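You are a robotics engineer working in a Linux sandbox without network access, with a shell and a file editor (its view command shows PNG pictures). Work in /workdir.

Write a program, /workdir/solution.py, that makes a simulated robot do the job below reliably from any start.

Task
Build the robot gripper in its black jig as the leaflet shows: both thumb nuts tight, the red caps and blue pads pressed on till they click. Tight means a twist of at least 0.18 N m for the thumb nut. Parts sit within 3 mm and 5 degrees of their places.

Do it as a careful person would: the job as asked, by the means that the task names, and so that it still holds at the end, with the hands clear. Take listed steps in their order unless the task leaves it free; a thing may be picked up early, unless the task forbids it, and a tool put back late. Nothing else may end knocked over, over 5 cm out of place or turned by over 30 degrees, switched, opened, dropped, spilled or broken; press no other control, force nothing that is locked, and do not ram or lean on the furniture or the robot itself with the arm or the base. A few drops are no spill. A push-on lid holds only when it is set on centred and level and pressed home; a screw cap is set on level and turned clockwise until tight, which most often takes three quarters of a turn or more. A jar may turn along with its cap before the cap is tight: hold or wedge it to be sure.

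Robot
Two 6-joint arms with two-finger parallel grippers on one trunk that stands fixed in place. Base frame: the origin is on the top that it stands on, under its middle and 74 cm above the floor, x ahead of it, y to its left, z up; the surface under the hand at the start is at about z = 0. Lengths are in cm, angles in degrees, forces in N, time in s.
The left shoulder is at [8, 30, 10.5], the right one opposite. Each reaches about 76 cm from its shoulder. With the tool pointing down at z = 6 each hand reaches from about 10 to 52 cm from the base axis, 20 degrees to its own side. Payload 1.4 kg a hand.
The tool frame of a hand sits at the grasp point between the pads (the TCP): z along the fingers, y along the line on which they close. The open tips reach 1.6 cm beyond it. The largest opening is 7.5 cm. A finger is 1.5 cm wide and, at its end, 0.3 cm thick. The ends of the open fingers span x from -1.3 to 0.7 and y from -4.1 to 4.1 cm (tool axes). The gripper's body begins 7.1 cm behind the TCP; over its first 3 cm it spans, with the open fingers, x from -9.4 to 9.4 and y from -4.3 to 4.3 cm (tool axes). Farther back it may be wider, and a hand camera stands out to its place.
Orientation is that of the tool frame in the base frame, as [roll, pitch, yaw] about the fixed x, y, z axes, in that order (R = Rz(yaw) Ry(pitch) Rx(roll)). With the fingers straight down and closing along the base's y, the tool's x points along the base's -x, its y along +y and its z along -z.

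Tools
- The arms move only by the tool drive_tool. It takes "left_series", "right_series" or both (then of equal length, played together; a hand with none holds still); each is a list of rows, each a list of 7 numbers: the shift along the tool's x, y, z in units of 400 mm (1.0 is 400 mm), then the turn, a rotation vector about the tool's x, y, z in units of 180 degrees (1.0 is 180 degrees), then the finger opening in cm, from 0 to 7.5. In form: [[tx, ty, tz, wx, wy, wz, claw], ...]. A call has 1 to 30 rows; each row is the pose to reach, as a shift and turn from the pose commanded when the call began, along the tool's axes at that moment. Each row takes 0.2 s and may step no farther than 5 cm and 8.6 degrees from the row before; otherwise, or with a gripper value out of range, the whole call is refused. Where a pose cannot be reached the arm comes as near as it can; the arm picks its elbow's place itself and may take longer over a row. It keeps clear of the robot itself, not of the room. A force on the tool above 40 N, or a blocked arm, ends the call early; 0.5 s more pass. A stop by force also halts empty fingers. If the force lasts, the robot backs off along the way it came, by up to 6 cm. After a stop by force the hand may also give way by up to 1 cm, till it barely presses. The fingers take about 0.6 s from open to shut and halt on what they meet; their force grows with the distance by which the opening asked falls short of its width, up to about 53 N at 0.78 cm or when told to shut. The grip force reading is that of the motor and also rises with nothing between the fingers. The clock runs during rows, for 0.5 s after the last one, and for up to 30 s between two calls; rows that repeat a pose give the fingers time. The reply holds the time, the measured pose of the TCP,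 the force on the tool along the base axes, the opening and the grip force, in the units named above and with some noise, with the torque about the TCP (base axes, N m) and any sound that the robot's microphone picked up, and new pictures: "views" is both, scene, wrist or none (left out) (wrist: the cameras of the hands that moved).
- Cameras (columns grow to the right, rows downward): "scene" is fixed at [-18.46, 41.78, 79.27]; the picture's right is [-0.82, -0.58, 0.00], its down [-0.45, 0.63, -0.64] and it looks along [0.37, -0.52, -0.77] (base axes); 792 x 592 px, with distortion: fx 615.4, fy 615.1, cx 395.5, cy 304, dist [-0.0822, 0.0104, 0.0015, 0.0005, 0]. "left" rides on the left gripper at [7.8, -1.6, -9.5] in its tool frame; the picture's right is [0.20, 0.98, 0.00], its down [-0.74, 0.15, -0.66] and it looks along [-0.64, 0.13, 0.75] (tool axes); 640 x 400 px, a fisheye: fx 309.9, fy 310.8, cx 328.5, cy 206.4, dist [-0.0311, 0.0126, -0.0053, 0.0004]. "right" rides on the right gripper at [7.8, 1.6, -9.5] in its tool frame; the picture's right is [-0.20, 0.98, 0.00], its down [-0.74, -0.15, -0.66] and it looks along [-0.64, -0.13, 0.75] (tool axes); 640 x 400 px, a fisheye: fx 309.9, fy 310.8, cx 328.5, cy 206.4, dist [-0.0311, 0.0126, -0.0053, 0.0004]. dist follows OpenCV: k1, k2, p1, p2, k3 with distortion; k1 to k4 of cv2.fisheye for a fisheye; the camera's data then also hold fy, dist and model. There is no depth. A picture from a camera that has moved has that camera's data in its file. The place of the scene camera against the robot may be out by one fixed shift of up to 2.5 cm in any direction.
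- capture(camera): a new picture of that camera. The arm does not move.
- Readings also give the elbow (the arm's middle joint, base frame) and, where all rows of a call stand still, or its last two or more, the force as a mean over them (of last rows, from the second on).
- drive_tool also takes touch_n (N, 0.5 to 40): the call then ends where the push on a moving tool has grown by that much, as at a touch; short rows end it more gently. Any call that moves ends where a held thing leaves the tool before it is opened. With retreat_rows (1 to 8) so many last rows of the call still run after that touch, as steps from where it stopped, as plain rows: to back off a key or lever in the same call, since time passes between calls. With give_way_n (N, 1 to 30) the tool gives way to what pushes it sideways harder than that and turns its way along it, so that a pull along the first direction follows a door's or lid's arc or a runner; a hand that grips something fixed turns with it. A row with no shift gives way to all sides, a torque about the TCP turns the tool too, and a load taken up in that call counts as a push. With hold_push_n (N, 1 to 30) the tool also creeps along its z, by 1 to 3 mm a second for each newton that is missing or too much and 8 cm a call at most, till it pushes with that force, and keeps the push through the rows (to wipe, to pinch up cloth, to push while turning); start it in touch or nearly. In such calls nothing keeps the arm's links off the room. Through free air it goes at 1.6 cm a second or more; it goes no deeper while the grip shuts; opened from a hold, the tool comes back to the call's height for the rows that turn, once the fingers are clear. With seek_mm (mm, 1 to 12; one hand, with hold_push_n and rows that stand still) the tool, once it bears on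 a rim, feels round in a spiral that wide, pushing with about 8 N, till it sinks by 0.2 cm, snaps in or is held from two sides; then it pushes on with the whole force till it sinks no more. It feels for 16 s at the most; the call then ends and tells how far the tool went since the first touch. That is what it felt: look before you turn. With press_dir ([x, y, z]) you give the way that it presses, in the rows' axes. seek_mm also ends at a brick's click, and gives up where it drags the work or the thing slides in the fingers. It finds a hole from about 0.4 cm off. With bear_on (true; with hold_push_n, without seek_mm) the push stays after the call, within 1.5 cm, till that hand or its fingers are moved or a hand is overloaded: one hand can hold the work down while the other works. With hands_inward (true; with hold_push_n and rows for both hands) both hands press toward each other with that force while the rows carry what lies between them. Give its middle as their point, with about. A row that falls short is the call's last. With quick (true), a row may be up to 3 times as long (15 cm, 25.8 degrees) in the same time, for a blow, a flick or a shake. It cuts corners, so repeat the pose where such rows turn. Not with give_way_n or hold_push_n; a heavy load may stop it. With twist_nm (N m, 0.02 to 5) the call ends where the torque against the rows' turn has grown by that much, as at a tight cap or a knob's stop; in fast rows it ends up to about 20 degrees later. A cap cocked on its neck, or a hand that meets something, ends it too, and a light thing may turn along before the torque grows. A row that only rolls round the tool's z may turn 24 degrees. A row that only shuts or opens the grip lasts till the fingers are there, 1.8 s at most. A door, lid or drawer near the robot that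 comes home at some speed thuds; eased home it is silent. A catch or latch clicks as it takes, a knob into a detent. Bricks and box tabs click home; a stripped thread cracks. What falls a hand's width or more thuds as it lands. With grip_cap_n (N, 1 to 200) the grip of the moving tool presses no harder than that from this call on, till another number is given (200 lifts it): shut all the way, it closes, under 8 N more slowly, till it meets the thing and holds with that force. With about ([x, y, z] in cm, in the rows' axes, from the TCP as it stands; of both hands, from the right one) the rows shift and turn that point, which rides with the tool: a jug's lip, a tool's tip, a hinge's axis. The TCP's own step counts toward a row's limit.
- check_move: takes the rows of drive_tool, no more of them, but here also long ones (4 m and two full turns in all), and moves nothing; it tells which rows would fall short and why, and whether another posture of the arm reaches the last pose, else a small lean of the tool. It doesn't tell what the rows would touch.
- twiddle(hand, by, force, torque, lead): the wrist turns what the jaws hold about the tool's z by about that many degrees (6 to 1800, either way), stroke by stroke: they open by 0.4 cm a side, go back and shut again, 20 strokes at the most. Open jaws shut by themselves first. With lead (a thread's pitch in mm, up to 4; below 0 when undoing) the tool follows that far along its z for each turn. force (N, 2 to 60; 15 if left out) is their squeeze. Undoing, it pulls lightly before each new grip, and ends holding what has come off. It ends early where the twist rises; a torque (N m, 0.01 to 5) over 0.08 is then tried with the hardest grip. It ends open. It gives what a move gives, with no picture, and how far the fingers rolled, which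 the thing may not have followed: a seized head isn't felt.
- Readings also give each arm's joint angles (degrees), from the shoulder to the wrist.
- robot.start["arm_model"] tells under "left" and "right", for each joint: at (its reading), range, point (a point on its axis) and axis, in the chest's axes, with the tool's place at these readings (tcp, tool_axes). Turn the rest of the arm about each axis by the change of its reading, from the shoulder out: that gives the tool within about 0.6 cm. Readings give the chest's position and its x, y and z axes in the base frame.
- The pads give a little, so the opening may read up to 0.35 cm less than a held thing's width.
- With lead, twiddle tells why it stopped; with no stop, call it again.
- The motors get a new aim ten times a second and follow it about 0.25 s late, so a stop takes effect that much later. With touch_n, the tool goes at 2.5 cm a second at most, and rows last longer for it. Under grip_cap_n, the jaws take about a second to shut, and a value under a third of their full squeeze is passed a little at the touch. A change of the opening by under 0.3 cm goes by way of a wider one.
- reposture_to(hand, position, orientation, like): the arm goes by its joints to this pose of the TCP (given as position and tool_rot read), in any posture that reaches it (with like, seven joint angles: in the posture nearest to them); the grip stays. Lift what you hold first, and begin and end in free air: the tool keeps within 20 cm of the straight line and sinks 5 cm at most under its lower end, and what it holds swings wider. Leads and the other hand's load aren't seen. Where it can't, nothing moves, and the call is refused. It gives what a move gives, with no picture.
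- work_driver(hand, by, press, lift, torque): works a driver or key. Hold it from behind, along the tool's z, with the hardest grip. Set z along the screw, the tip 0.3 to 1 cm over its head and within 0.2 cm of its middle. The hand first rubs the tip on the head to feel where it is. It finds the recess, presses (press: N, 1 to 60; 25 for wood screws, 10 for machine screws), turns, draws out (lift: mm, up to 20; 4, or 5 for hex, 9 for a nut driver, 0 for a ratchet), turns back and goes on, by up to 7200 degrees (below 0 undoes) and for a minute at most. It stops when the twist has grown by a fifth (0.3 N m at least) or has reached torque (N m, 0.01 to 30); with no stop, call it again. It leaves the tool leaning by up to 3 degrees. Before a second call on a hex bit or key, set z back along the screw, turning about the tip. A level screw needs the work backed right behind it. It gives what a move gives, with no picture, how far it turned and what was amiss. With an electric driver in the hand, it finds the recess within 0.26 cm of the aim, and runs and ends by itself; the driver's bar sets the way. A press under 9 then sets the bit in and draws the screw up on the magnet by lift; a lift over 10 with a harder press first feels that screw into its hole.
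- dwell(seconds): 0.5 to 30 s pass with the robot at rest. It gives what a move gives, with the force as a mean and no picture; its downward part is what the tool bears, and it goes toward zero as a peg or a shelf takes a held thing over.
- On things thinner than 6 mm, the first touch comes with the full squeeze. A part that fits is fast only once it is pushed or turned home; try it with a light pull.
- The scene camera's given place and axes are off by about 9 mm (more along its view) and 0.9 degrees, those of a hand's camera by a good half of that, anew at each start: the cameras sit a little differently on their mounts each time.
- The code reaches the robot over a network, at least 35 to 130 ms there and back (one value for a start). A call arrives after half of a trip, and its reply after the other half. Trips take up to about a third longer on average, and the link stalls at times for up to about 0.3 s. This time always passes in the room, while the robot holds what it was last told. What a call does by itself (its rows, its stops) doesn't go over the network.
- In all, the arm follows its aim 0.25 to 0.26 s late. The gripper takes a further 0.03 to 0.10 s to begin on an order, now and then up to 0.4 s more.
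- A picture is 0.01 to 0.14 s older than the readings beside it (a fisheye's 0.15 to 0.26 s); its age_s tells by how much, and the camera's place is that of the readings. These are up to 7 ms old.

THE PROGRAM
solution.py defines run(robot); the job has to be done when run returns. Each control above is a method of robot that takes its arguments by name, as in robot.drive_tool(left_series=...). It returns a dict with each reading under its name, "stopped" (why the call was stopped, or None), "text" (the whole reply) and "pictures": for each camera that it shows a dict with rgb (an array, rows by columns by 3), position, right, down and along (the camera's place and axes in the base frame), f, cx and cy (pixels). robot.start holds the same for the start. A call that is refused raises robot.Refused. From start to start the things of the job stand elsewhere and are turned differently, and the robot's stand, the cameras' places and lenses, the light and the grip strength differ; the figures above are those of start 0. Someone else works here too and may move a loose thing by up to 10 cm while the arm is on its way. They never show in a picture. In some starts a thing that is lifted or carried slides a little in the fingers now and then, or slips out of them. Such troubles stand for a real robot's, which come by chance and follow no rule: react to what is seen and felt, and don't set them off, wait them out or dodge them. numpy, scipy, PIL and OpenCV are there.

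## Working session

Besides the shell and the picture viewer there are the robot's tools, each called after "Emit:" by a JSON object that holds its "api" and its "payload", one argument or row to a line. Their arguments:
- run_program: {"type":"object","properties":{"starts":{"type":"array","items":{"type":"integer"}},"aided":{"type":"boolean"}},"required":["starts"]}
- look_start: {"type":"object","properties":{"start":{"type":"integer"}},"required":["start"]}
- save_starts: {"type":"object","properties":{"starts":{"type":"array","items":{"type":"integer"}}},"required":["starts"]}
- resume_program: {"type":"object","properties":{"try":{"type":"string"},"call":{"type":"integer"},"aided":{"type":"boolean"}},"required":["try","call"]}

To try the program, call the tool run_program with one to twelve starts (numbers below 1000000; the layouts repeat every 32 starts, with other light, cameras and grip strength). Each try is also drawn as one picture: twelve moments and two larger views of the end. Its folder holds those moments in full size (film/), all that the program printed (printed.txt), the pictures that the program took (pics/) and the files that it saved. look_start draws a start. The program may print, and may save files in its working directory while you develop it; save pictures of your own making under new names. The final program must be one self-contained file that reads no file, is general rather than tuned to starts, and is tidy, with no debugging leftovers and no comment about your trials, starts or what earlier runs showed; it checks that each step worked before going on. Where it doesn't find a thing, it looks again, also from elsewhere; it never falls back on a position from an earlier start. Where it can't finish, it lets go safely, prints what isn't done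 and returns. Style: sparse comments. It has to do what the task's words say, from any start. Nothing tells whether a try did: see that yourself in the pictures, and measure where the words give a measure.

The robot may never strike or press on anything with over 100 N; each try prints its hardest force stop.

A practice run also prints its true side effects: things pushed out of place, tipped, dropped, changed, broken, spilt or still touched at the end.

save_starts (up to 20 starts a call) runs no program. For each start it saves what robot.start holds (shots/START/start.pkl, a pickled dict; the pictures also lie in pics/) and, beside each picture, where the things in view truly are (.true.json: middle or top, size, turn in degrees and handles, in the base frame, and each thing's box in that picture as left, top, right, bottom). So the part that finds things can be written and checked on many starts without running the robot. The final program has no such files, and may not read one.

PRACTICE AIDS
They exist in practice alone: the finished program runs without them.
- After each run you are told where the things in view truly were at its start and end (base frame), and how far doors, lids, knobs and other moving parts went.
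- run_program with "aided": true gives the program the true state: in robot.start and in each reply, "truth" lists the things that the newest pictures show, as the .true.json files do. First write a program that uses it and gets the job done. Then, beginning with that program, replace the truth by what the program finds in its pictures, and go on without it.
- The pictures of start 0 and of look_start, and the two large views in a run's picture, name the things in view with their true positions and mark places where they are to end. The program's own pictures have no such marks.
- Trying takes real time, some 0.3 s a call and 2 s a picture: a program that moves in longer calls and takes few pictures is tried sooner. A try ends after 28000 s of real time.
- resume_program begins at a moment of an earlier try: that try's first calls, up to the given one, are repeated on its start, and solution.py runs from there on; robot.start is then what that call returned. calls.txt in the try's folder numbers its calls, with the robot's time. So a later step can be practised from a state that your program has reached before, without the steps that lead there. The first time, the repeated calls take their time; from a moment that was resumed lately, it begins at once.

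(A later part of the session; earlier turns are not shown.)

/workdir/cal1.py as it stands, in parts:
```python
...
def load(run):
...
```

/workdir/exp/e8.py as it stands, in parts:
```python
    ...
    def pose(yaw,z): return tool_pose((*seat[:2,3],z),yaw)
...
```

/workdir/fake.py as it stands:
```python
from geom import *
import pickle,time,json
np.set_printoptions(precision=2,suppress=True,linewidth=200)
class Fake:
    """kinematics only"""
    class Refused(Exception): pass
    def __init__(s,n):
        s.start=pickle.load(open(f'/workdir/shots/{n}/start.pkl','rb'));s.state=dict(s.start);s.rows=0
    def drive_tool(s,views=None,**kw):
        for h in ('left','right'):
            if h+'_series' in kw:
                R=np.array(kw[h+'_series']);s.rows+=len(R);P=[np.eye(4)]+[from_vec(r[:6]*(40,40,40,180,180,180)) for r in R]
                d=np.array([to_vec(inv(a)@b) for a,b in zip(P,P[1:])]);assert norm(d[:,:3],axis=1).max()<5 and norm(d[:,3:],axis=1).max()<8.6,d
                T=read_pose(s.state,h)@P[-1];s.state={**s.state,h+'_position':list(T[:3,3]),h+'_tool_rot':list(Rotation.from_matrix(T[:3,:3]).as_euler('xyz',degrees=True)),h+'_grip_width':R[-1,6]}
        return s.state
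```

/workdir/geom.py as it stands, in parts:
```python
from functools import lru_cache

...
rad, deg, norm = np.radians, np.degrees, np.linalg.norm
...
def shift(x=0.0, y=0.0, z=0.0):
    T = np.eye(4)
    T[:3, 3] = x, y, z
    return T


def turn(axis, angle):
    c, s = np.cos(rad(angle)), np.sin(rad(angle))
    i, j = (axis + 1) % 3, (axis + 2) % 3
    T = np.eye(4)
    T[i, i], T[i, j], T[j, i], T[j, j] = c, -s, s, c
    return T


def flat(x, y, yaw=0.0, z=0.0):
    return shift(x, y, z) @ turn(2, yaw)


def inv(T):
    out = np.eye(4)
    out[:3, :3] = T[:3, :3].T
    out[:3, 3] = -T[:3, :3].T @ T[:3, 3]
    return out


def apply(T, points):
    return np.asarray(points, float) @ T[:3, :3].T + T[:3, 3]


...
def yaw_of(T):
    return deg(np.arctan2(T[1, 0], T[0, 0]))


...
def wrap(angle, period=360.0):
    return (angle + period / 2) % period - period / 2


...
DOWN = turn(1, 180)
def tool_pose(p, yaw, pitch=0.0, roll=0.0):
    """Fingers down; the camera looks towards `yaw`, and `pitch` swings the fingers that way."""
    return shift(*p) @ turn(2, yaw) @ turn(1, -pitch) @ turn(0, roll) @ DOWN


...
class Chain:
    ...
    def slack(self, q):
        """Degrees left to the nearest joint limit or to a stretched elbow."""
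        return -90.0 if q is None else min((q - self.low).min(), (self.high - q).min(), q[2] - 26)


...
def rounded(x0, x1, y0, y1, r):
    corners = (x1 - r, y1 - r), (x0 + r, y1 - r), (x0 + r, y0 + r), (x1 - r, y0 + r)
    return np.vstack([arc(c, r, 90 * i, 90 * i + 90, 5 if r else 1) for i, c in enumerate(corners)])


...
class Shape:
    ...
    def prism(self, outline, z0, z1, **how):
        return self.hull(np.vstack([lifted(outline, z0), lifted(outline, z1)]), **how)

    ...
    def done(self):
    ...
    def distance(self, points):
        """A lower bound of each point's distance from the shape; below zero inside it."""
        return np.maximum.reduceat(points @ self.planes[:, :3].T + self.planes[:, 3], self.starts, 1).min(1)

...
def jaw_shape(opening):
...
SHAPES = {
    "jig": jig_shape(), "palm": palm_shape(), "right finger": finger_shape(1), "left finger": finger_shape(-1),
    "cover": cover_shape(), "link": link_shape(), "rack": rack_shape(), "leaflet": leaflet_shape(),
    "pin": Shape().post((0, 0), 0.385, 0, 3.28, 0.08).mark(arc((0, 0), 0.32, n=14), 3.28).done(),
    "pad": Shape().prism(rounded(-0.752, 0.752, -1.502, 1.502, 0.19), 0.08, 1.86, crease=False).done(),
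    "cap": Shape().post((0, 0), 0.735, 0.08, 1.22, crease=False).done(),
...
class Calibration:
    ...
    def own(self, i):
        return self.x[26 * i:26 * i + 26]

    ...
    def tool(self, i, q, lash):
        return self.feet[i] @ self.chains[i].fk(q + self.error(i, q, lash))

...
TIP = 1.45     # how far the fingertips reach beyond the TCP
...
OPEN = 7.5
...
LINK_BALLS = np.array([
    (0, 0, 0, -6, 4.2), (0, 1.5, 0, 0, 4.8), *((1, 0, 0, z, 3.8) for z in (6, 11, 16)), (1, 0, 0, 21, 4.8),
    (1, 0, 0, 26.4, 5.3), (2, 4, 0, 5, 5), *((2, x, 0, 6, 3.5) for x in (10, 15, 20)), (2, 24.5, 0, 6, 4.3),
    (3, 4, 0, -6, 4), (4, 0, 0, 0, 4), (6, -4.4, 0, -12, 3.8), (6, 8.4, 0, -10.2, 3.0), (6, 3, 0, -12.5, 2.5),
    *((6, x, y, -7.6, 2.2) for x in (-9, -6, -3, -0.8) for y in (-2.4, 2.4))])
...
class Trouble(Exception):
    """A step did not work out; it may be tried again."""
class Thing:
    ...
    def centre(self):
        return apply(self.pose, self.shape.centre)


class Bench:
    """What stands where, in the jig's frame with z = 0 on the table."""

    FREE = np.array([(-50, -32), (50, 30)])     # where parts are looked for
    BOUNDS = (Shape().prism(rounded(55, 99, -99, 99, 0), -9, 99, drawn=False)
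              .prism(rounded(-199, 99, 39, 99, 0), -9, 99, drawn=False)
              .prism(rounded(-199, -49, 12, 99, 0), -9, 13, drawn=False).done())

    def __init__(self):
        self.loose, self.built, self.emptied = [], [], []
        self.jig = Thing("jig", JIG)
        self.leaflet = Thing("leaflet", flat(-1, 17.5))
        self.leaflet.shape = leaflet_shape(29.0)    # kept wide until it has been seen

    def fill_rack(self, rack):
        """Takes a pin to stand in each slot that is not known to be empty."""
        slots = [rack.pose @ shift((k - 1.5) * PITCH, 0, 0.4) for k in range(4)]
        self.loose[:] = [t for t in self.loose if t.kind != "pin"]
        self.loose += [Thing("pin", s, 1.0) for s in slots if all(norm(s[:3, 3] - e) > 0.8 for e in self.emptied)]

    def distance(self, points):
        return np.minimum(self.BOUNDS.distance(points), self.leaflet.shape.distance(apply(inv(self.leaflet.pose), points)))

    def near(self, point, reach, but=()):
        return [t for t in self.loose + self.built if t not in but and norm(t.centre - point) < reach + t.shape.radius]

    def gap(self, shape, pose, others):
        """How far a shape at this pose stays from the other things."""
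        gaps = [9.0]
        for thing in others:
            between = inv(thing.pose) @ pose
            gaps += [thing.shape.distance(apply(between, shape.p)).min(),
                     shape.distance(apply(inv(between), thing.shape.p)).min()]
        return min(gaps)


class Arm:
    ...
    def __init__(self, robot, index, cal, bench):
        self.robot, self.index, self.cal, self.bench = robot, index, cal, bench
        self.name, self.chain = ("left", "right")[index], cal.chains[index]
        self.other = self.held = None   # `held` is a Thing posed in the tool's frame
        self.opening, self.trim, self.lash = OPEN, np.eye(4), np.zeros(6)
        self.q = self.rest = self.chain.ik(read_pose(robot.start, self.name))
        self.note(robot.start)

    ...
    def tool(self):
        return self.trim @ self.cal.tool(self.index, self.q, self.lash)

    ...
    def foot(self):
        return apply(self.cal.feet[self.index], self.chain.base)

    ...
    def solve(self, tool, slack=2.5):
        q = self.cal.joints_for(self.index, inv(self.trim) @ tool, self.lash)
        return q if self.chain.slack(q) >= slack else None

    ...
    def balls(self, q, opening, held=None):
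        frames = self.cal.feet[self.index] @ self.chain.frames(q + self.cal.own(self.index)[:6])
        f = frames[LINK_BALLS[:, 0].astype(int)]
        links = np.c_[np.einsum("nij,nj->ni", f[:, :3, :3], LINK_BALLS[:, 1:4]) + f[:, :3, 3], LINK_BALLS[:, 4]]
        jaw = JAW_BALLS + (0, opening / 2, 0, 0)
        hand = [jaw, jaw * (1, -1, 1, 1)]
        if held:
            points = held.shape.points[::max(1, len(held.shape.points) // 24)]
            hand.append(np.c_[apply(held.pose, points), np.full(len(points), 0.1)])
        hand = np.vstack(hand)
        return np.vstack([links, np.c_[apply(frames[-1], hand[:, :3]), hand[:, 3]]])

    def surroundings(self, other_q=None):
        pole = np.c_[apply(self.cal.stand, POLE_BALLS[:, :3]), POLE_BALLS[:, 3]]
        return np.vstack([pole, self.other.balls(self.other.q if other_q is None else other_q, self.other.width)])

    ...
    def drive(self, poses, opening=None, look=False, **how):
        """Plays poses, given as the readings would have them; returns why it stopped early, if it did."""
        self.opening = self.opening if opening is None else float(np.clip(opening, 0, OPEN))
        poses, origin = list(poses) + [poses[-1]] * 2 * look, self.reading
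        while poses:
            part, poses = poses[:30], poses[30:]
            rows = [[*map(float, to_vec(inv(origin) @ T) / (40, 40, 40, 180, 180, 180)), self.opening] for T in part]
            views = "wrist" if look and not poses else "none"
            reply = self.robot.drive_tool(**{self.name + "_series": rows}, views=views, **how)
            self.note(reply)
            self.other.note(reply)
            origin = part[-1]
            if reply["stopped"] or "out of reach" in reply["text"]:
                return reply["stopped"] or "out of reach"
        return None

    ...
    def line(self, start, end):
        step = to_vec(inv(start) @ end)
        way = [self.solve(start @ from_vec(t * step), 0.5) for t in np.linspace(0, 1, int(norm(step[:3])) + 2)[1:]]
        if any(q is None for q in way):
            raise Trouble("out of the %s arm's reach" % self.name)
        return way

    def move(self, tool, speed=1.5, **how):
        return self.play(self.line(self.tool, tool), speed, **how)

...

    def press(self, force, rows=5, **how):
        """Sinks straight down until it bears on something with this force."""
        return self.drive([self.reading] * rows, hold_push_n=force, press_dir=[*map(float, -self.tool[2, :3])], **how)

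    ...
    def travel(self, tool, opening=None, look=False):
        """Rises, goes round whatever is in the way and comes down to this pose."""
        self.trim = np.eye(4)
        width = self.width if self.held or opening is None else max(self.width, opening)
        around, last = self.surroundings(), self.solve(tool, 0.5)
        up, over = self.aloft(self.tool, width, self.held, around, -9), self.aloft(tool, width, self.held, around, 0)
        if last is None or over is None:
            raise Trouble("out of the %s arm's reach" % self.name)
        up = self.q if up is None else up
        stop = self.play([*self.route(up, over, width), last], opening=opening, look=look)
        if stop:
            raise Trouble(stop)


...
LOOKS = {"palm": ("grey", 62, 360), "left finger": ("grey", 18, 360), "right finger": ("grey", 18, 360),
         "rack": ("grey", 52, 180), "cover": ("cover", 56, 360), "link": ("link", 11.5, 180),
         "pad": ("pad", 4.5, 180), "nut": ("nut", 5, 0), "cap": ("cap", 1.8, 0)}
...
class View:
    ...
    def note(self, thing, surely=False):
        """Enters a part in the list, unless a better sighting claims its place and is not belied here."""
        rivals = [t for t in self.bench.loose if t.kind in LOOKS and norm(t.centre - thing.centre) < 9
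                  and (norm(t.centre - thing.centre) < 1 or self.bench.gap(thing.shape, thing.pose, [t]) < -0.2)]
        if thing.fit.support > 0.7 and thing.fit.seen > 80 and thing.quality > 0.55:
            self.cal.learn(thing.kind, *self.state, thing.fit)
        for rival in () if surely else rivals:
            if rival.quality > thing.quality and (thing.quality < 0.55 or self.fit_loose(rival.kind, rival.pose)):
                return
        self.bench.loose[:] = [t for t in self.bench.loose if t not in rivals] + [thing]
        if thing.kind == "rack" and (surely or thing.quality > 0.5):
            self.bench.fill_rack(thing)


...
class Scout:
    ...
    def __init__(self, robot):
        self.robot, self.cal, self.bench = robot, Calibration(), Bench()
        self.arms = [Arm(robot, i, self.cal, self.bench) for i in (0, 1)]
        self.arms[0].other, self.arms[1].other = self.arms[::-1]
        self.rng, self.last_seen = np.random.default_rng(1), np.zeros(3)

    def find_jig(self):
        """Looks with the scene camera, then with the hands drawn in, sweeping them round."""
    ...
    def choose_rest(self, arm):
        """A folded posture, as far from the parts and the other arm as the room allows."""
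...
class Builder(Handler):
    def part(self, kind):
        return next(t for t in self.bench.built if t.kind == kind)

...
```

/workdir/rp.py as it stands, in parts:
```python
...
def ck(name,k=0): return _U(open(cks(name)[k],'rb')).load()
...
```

```bash
cd /workdir; cp -r src src_bak1; python - <<'EOF'
def sub(fn,a,b,n=1):
    s=open(fn).read(); assert s.count(a)>=1,(fn,a); open(fn,'w').write(s.replace(a,b))
sub('src/a_geom.py','turn(2, yaw) @ turn(1, -pitch) @ turn(0, roll) @ DOWN','turn(2, yaw) @ turn(0, roll) @ turn(1, -pitch) @ DOWN')
f='src/f_arms.py'
sub(f,'(6, 8.4, 0, -10.2, 3.0)','(6, 8.5, -1.6, -10.3, 2.3)')
sub(f,'''.prism(rounded(-199, -49, 12, 99, 0), -9, 13, drawn=False).done())''','''.prism(rounded(-199, -50.3, 13.7, 99, 0), -9, 8.2, drawn=False)
              .prism(rounded(-199, -51.3, 16.5, 99, 0), -9, 12, drawn=False).done())''')
sub(f,'''        self.loose, self.built, self.emptied = [], [], []
''','''        self.loose, self.built, self.emptied, self.last_seen = [], [], [], np.zeros(3)
''')
sub(f,'''    def gap(self, shape, pose, others):
        """How far a shape at this pose stays from the other things."""
        gaps = [9.0]
        for thing in others:
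            between = inv(thing.pose) @ pose
            gaps += [thing.shape.distance(apply(between, shape.p)).min(),
                     shape.distance(apply(inv(between), thing.shape.p)).min()]
        return min(gaps)
''','''
def gap_to(others, shape, pose):
    """How far a shape at this pose stays from the other things."""
    gaps = [9.0]
    for thing in others:
        between = inv(thing.pose) @ pose
        gaps += [thing.shape.distance(apply(between, shape.p)).min(),
                 shape.distance(apply(inv(between), thing.shape.p)).min()]
    return min(gaps)
''')
sub('src/g_find.py','self.bench.gap(thing.shape, thing.pose, [t])','gap_to([t], thing.shape, thing.pose)')
sub(f,'''        self.opening, self.trim, self.lash = OPEN, np.eye(4), np.zeros(6)
''','''        self.opening, self.trim, self.lash, self.heard = OPEN, np.eye(4), np.zeros(6), ""
''')
sub(f,'''np.einsum("nij,nj->ni", f[:, :3, :3], LINK_BALLS[:, 1:4])''','''np.einsum("nij,nj->ni", f[:, :3, :3], LINK_BALLS[:, 1:4] * (1, 1 - 2 * self.index, 1))''')
sub(f,'''            points = held.shape.points[::max(1, len(held.shape.points) // 24)]
            hand.append(np.c_[apply(held.pose, points), np.full(len(points), 0.1)])
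''','''            points = apply(held.pose, held.shape.points[::max(1, len(held.shape.points) // 24)])
            points[:, 2] += 0.25 * abs(points[:, 0])    # it may swing in the jaws
            hand.append(np.c_[points, np.full(len(points), 0.1)])
''')
sub(f,'''            origin = part[-1]
            if reply["stopped"] or "out of reach" in reply["text"]:
                return reply["stopped"] or "out of reach"
''','''            self.heard += "".join(line for line in reply["text"].splitlines() if line.startswith("heard"))
            origin, stop = part[-1], reply["stopped"] or "out of reach" * ("out of reach" in reply["text"])
            if stop: print("\\n   [stop %s]" % stop[:110], end="")  #DBG
            if self.held and self.width < self.held.width - 0.45:
                kind, self.held, self.bench.last_seen = self.held.kind, None, self.tool[:3, 3] * (1, 1, 0)
                print("\\n   [LOST", self.bench.last_seen, self.tool[2, 3], self.width, self.heard, end="]")  #DBG
                raise Trouble("the %s slipped out of the hand" % kind)
            if stop:
                return stop
''')
sub(f,'''    def press(self, force, rows=5, **how):''','''    def creep(self, tool, heights=(1.0, 0.7, 0.45, 0.25, 0.1)):
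        """Comes down to just over this pose in steps, so that the joints' friction keeps to one side."""
        for attempt in range(3):
            for height in heights:
                off = self.tool[:2, 3] - tool[:2, 3]
                self.move(shift(*off * (norm(off) < 0.04), height) @ tool)
            print(" creep", self.tool[:3, 3] - tool[:3, 3], end="")  #DBG
            if norm(self.tool[:2, 3] - tool[:2, 3]) < 0.07 + 0.02 * attempt:
                return

    def press(self, force, rows=5, **how):''')
sub(f,'''        if last is None or over is None:
            raise Trouble("out of the %s arm's reach" % self.name)
        up = self.q if up is None else up
''','''        if last is None:
            raise Trouble("out of the %s arm's reach" % self.name)
        up, over = self.q if up is None else up, last if over is None else over
''')
sub('src/h_scout.py','self.rng, self.last_seen = np.random.default_rng(1), np.zeros(3)','self.rng = np.random.default_rng(1)')
EOF
cat > src/i_grasp.py <<'EOF'


# ---------------------------------------------------------------- choosing grasps

def grips(xs, ys, yaw, width, tips):
    """Spots at which a part is held, the hand's yaw there (None for any), its width, the fingertips' height."""
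    return [((x, y), yaw, width, tips) for x in xs for y in ys]


GRIPS = {"palm": grips((2.3, -2.3, 3.1, -3.1), [0], 0, 4.97, 0.7), "pin": grips([0], [0], None, 0.8, 2.0),
         "left finger": grips([0], (2.5, 3.2), 90, 1.6, 0.3), "right finger": grips([0], (2.5, 3.2), 90, 1.6, 0.3),
         "link": grips([0], (0, 1.3, -1.3), 90, 1.56, 0.15), "cover": grips((0, 2.5, -2.5), [0], 0, 4.97, 0.15),
         "nut": grips([0], [0], None, 2.52, 0.7), "pad": grips([0], [0], 90, 1.5, 0.7), "cap": grips([0], [0], None, 1.47, 0.3)}
# Grips that are only good for getting a part out of a tight spot.
SPARE_GRIPS = {"palm": grips((4.4, -4.4), [0], 0, 4.97, 0.5), "cover": grips((4.4, -4.4), [0], 0, 4.97, 0.15),
               "link": grips([0], (2.6, -2.6), 90, 1.56, 0.15), "pad": grips([0], [0], 0, 3.0, 0.7),
               "left finger": grips([0], [0], None, 0.8, 1.8) + grips([-3.105], [-1.2], None, 0.8, 1.8) + grips([0], [6], 90, 0.5, 0.8),
               "right finger": grips([0], [0], None, 0.8, 1.8) + grips([3.105], [-1.2], None, 0.8, 1.8) + grips([0], [6], 90, 0.5, 0.8)}
HOVER = 3.5


class Grasp:
    """The tool's pose in a part's frame as it takes the part, and once the shut jaws have squared the part up."""

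    def __init__(self, kind, spot, yaw, width, tips, pitch, roll=0, skew=0):
        self.kind, self.width, self.tips, self.pitch, self.roll, self.skew = kind, width, tips, pitch, roll, skew
        self.wide = (width + 1.3) / np.cos(rad(skew)) + 2 * abs(np.tan(rad(skew))) + abs(np.tan(rad(roll)))
        self.free = width + 0.9
        pinch = tips + 0.35 * np.cos(rad(pitch)) + 0.6 * abs(np.sin(rad(pitch)))
        self.square = tool_pose((*spot, pinch), yaw, pitch) @ shift(z=0.35 - TIP)
        self.tool = tool_pose((*spot, pinch + self.wide / 2 * abs(np.sin(rad(roll)))), yaw + skew, pitch, roll) @ shift(z=0.35 - TIP)
        self.cost = (abs(pitch) / 10 + (abs(pitch) > 20) + abs(roll) / 5 + abs(skew) / 8
                     + 0.3 * abs(norm(spot) - norm(GRIPS[kind][0][0])))

    @lru_cache(None)
    def fits(self):
        return self.wide <= OPEN and gap_to([Thing(self.kind, np.eye(4))], jaw_shape(round(self.wide, 1)), self.tool) > 0.1


@lru_cache(None)
def grasps(kind, rough=False):
    found = []
    for spot, yaw, width, tips in GRIPS[kind] + SPARE_GRIPS.get(kind, []) * rough:
        yaws = [yaw, yaw + 180] if yaw is not None else range(0, 360, 20) if "finger" in kind else [0]
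        pitches = (0, -8, 8, -15, 15, 22, 30) + (-22, 37) * rough
        rolls = (0, -10, 10, -20, 20) if rough and width < 4 and kind != "pin" else [0]
        skews = (0, -18, 18, -33, 33) if rough and yaw is not None else [0]
        found += [Grasp(kind, spot, a, width, tips, *lean) for a in yaws for lean in product(pitches, rolls, skews)]
    return sorted(found, key=lambda g: g.cost)


def twins(kind, pose):
    """The poses in which a part looks the same as at this one."""
    step = 15 if GRIPS[kind][0][1] is None else LOOKS[kind][2]
    return [pose @ turn(2, a) for a in range(0, 360, step)]


def backed(tool, height, upright):
    """The tool raised by this height, straight up or back along its fingers."""
    return shift(z=height) @ tool if upright else tool @ shift(z=height / tool[2, 2])


def strain(arm, tool, opening, but=(), rise=HOVER, upright=True, least=1.2):
    """How awkward it is for the arm to come down to this pose; None if it cannot."""
    q = arm.solve(tool, 2.5)
    above = None if q is None else arm.solve(backed(tool, rise, upright), 2.5)
    if above is None:
        return None
    around, balls = arm.surroundings(arm.other.rest), arm.balls(q, opening)[12:25]
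    room = min(arm.room(joints, opening, None, around)[0] for joints in (q, above))
    room = min(room, 0.8 + (balls[:, 2] - balls[:, 3]).min())
    others = arm.bench.near(tool[:3, 3], 14, but) + [arm.bench.jig]
    for thing in others if room >= least else ():
        room = min(room, 1 + (thing.shape.distance(apply(inv(thing.pose), balls[:, :3])) - balls[:, 3]).min())
    gap = room >= least and gap_to(others, jaw_shape(round(opening, 1)), tool)
    if gap < 0.08:
        return None
    return 8 / min(arm.chain.slack(q), arm.chain.slack(above)) + 3 / min(room, 4) + 0.15 / min(gap, 0.8) + abs(q[4]) / 30


def easiest(options):
    return min((o for o in options if o[0] is not None), key=lambda o: o[0], default=None)


def to_take(arm, grasp, pose, but=(), least=1.2):
    """The least strain with which this grasp takes the part at this pose, and the part's twin for it."""
    best = easiest((strain(arm, twin @ grasp.tool, grasp.wide, but, HOVER, grasp.kind == "pin", least), twin)
                   for twin in twins(grasp.kind, pose))
    return best if best and grasp.fits() else None


def to_leave(arm, grasp, pose, rise=HOVER):
    return easiest((strain(arm, twin @ grasp.square, grasp.free, (), rise), twin) for twin in twins(grasp.kind, pose))
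EOF
sed -i 's/^from functools import lru_cache/from functools import lru_cache\nfrom itertools import product/' src/a_geom.py
cat > t_rough.py <<'EOF'
from fake import *
import sys
from rp import ck
NAME={'gripper palm':'palm','left gripper finger':'left finger','right gripper finger':'right finger','pivot pin':'pin','finger link':'link','palm cover':'cover','finger pad':'pad','pin cap':'cap','thumb nut':'nut'}
def world(n,cls=Scout):
    r=Fake(n); s=cls(r)
    s.find_jig()
    for a in s.arms: s.choose_rest(a)
    T=json.load(open(f'shots/{n}/pics/000_scene.true.json'))['things']
    for x in T: s.bench.loose.append(Thing(NAME[x['name']],s.cal.stand@flat(*x['centre'][:2],x['yaw'],x['foot_top_z'][0])@shift(*-SHAPES[NAME[x['name']]].centre[:2]),1))
    return s
if __name__=='__main__':
  for n in map(int,sys.argv[1:]):
    try: s=world(n)
    except Exception as e: print(n,'nojig'); continue
    for th in s.bench.loose:
        if any(to_take(a,g,th.pose,[th]) for g in grasps(th.kind) for a in s.arms): continue
        t=time.time(); out=[]
        for g in grasps(th.kind,True):
            for a in s.arms:
                b=to_take(a,g,th.pose,[th],0.6)
                if b: out.append((round(b[0]+g.cost,1),a.name[0],g.width,g.pitch,g.roll,g.skew))
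            if len(out)>=20: break
        print(n,th.kind,th.centre[:2].round(),len(out),[tuple(float(x) if not isinstance(x,str) else x for x in o) for o in sorted(out)[:2]],'%.0fs'%(time.time()-t))
EOF
cat src/[a-i]_*.py > geom.py; (python t_rough.py $(seq 0 15) > /tmp/a.txt &) ; python t_rough.py $(seq 16 31) > /tmp/b.txt; sleep 15; cat /tmp/a.txt /tmp/b.txt
```

```text
0 link [20. 20.] 20 [(7.4, 'r', 1.56, 0.0, 10.0, 0.0), (7.4, 'r', 1.56, 0.0, 10.0, 0.0)] 1s
4 link [ -7. -12.] 20 [(5.9, 'l', 1.56, 0.0, 20.0, 0.0), (5.9, 'l', 1.56, 0.0, 20.0, 0.0)] 2s
4 link [19. 16.] 20 [(7.4, 'r', 1.56, 8.0, 0.0, 0.0), (7.4, 'r', 1.56, 8.0, 0.0, 0.0)] 1s
5 right finger [-34.  24.] 20 [(4.5, 'l', 0.8, 0.0, 10.0, 0.0), (4.5, 'l', 1.6, 0.0, 10.0, 0.0)] 0s
6 cap [9. 9.] 18 [(4.3, 'r', 1.47, 0.0, 10.0, 0.0), (4.7, 'r', 1.47, 8.0, 10.0, 0.0)] 2s
7 link [ -0. -22.] 20 [(8.0, 'r', 1.56, 0.0, 10.0, 18.0), (8.0, 'r', 1.56, 0.0, 10.0, 18.0)] 1s
7 pad [23. 26.] 0 [] 0s
8 pad [11.  9.] 20 [(3.4, 'r', 3.0, -8.0, 0.0, 0.0), (3.4, 'r', 3.0, -8.0, 0.0, 0.0)] 0s
10 cover [-49.   5.] 0 [] 1s
14 link [  8. -10.] 20 [(2.6, 'r', 1.56, 0.0, 0.0, 0.0), (2.6, 'r', 1.56, 0.0, 0.0, 0.0)] 0s
15 left finger [-31.  23.] 20 [(3.6, 'l', 0.8, -8.0, 0.0, 0.0), (3.6, 'l', 0.8, 15.0, 0.0, 0.0)] 0s
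16 nojig
17 link [  6. -17.] 20 [(4.8, 'r', 1.56, 0.0, 0.0, 18.0), (4.8, 'r', 1.56, 0.0, 0.0, 18.0)] 1s
18 link [22. 20.] 20 [(7.3, 'r', 1.56, 30.0, 0.0, 0.0), (7.3, 'r', 1.56, 30.0, 0.0, 0.0)] 0s
18 cap [ 10. -23.] 20 [(5.6, 'r', 1.47, -15.0, -10.0, 0.0), (5.7, 'r', 1.47, -15.0, 0.0, 0.0)] 1s
19 cap [  2. -20.] 19 [(5.7, 'r', 1.47, -15.0, -10.0, 0.0), (6.0, 'r', 1.47, -22.0, 0.0, 0.0)] 1s
20 right finger [ 0. 13.] 20 [(2.2, 'r', 0.8, 0.0, 0.0, 0.0), (2.2, 'r', 0.8, 0.0, 0.0, 0.0)] 0s
20 pad [ 20. -21.] 20 [(6.8, 'r', 3.0, -15.0, -10.0, 0.0), (6.8, 'r', 3.0, -15.0, -10.0, 0.0)] 1s
22 right finger [-11.   6.] 20 [(2.4, 'r', 0.8, 0.0, 0.0, 0.0), (2.6, 'r', 0.8, 0.0, 0.0, 0.0)] 0s
22 link [ 5. 12.] 20 [(8.4, 'r', 1.56, 8.0, 10.0, -18.0), (8.4, 'r', 1.56, 8.0, 10.0, -18.0)] 3s
24 link [ 33. -17.] 20 [(5.0, 'r', 1.56, -15.0, 0.0, 0.0), (5.0, 'r', 1.56, -15.0, 0.0, 0.0)] 0s
24 link [31. 26.] 20 [(6.0, 'r', 1.56, 0.0, -10.0, 0.0), (6.0, 'r', 1.56, 0.0, -10.0, 0.0)] 0s
26 pad [ 16. -13.] 20 [(1.7, 'r', 3.0, 0.0, 0.0, 0.0), (1.7, 'r', 3.0, 0.0, 0.0, 0.0)] 0s
27 link [ 0. 11.] 20 [(8.4, 'l', 1.56, 15.0, -10.0, 18.0), (8.4, 'l', 1.56, 15.0, -10.0, 18.0)] 2s
28 pad [ -2. -12.] 21 [(3.2, 'l', 3.0, 0.0, -10.0, 0.0), (3.2, 'l', 3.0, 0.0, -10.0, 0.0)] 0s
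30 right finger [-30.  24.] 20 [(3.7, 'l', 0.8, 15.0, 0.0, 0.0), (3.8, 'l', 0.8, -8.0, 0.0, 0.0)] 0s
31 pad [14. 22.] 0 [] 1s
```

```bash
cd /workdir; ls runs/009_start7; cat > t_why.py <<'EOF'
from rp import *
def load(n):
    s=ck('009_start%d'%n); s.bench.emptied=[]
    s.bench.loose[:]=[Thing(*t) for t in pickle.load(open('runs/009_start%d/redet.pkl'%n,'rb')) if t[0]!='pin']
    s.bench.fill_rack(next(t for t in s.bench.loose if t.kind=='rack')); return s
def why(arm,tool,opening,but):
    q, above = arm.solve(tool, -99), arm.solve(backed(tool,HOVER,False), -99)
    sl=min(arm.chain.slack(q),arm.chain.slack(above))
    if sl<2.5: return sl-2.5,'ik%.0f'%sl
    around=arm.surroundings(arm.other.rest); r={}
    for j in (q,above):
        balls=arm.balls(j,opening); own,hand,moving=balls[:7],balls[13:],balls[2:]
        for k,v in (('bounds',(arm.bench.BOUNDS.distance(moving[:,:3])-moving[:,3])),('leaf',(arm.bench.leaflet.shape.distance(apply(inv(arm.bench.leaflet.pose),moving[:,:3]))-moving[:,3])),('around',(cdist(moving[:,:3],around[:,:3])-moving[:,3:]-around[:,3]).min(1)),('self',(cdist(hand[:,:3],own[:,:3])-hand[:,3:]-own[:,3]).min(1)),('table',.8+(balls[12:25,2]-balls[12:25,3]))):
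            r[k]=min(r.get(k,(9,0)),(v.min(),v.argmin()))
    r['gap']=.52+gap_to(arm.bench.near(tool[:3,3],14,but)+[arm.bench.jig],jaw_shape(round(opening,1)),tool),0
    k=min(r,key=r.get); return 100+r[k][0],'%s%.1f/%d'%(k,*r[k])
if __name__=='__main__':
  for n in map(int,sys.argv[1:]):
    s=load(n); print(n,'leaflet',s.bench.leaflet.pose[:2,3],yaw_of(s.bench.leaflet.pose).round(),'feet',[a.foot[:2] for a in s.arms],'pole',s.cal.stand[:2,3])
    for th in s.bench.loose:
        if th.kind=='rack' or any(to_take(a,g,th.pose,[th]) for g in grasps(th.kind) for a in s.arms): continue
        out=[]
        for g in grasps(th.kind,True):
            for a in s.arms:
                b=to_take(a,g,th.pose,[th],0.6)
                if b: out.append((round(b[0]+g.cost,1),a.name[0],g.width,g.pitch,g.roll,g.skew))
            if len(out)>=20: break
        print('  ',th.kind,th.centre[:2].round(1),yaw_of(th.pose).round(),len(out),[str(o).replace('np.float64','') for o in sorted(out)[:1]])
        for a in s.arms if not out else ():
            b=max((why(a,tw@g.tool,g.wide,[th])+(g.width,g.pitch,g.roll,g.skew) for g in grasps(th.kind,True) if g.wide<=7.5 for tw in twins(th.kind,th.pose)))
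            d=th.centre-a.foot; print('     ',a.name,'r%.1f'%norm(d[:2]),'rel%.0f'%wrap(yaw_of(th.pose)-deg(np.arctan2(d[1],d[0])),180),b[1:])
EOF
python t_why.py 0 2 5 7 10 11 15 19 20 24 30 31
```

```text
calls.txt
ck_31.pkl
film
film.png
log.pkl
pics
printed.txt
redet.pkl
solution.py
0 leaflet [-3.65 18.85] 0.0 feet [array([-39.13, -22.45]), array([ 20.65, -22.34])] pole [ -9.28 -28.26]
   link [21.6 19.8] 159.0 20 ["((5.3), 'r', 1.56, 0, 10, 0)"]
2 leaflet [ 0.4  20.25] 0.0 feet [array([-53.78, -26.53]), array([  6.13, -26.94])] pole [-23.89 -32.64]
5 leaflet [-1.   19.55] -2.0 feet [array([-53.88, -27.02]), array([  6.37, -27.09])] pole [-23.78 -32.88]
   right finger [-33.4  22.8] -134.0 20 ["((4.4), 'l', 0.8, 0, 10, 0)"]
7 leaflet [ 0.4  20.25] 0.0 feet [array([-64.07, -26.02]), array([ -3.9 , -28.55])] pole [-34.2  -33.17]
   link [  2.6 -20.8] 173.0 20 ["((7.3), 'r', 1.56, 0, 0, 33)"]
10 leaflet [-1.2  19.55] 0.0 feet [array([-14.08,   9.35]), array([-55.79, -34.4 ])] pole [-39.11  -8.53]
   cover [-46.6   4.3] -57.0 0 []
      left r32.9 rel-65 ('around0.5/9', 4.97, 22, 0, 18)
      right r39.8 rel47 ('bounds-0.6/15', 4.97, 8, 0, -18)
11 leaflet [ 0.75 19.55] -2.0 feet [array([-39.09, -27.15]), array([ 20.59, -25.28])] pole [ -9.08 -32.07]
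15 leaflet [ 0.4  18.85] 3.0 feet [array([-24.  , -26.85]), array([ 36.37, -26.66])] pole [  6.2  -32.67]
   left finger [-31.1  23.5] -83.0 20 ["((3.5), 'l', 0.8, -8, 0, 0)"]
19 leaflet [ 0.4 19.9] 0.0 feet [array([-63.81, -27.89]), array([ -3.9 , -28.56])] pole [-33.93 -34.05]
20 leaflet [ 1.45 19.55] 0.0 feet [array([-43.74, -27.78]), array([ 15.63, -27.51])] pole [-14.06 -33.5 ]
   right finger [ 0.8 13.9] 80.0 20 ["((2.3), 'r', 0.8, 0, 0, 0)"]
   pad [10.3 -4.8] -177.0 20 ["((2.3), 'r', 3.0, 0, 0, 0)"]
   pad [ 20.4 -20.4] 16.0 20 ["((6.0), 'r', 3.0, -15, -10, 0)"]
24 leaflet [ 0.05 19.9 ] 0.0 feet [array([-24.1 , -28.65]), array([ 36.28, -26.19])] pole [  6.27 -33.25]
   link [32.4 25.9] -81.0 20 ["((4.4), 'r', 1.56, 0, 10, 0)"]
   nut [-46.   16.6] -0.0 20 ["((4.7), 'l', 2.52, 0, 10, 0)"]
   link [ 34.6 -16.4] 170.0 20 ["((6.3), 'r', 1.56, -8, 0, -18)"]
30 leaflet [ 1.1 20.6] 0.0 feet [array([-44.1 , -28.12]), array([ 15.76, -27.14])] pole [-14.1  -33.46]
   right finger [-28.9  23.9] -103.0 20 ["((4.0), 'l', 0.8, 0, -10, 0)"]
31 leaflet [-7.5  17.45] 0.0 feet [array([-23.9 , -26.61]), array([ 35.94, -28.37])] pole [  5.89 -33.35]
   pad [18.  21.8] 9.0 20 ["((4.3), 'r', 3.0, 0, 10, 0)"]
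```

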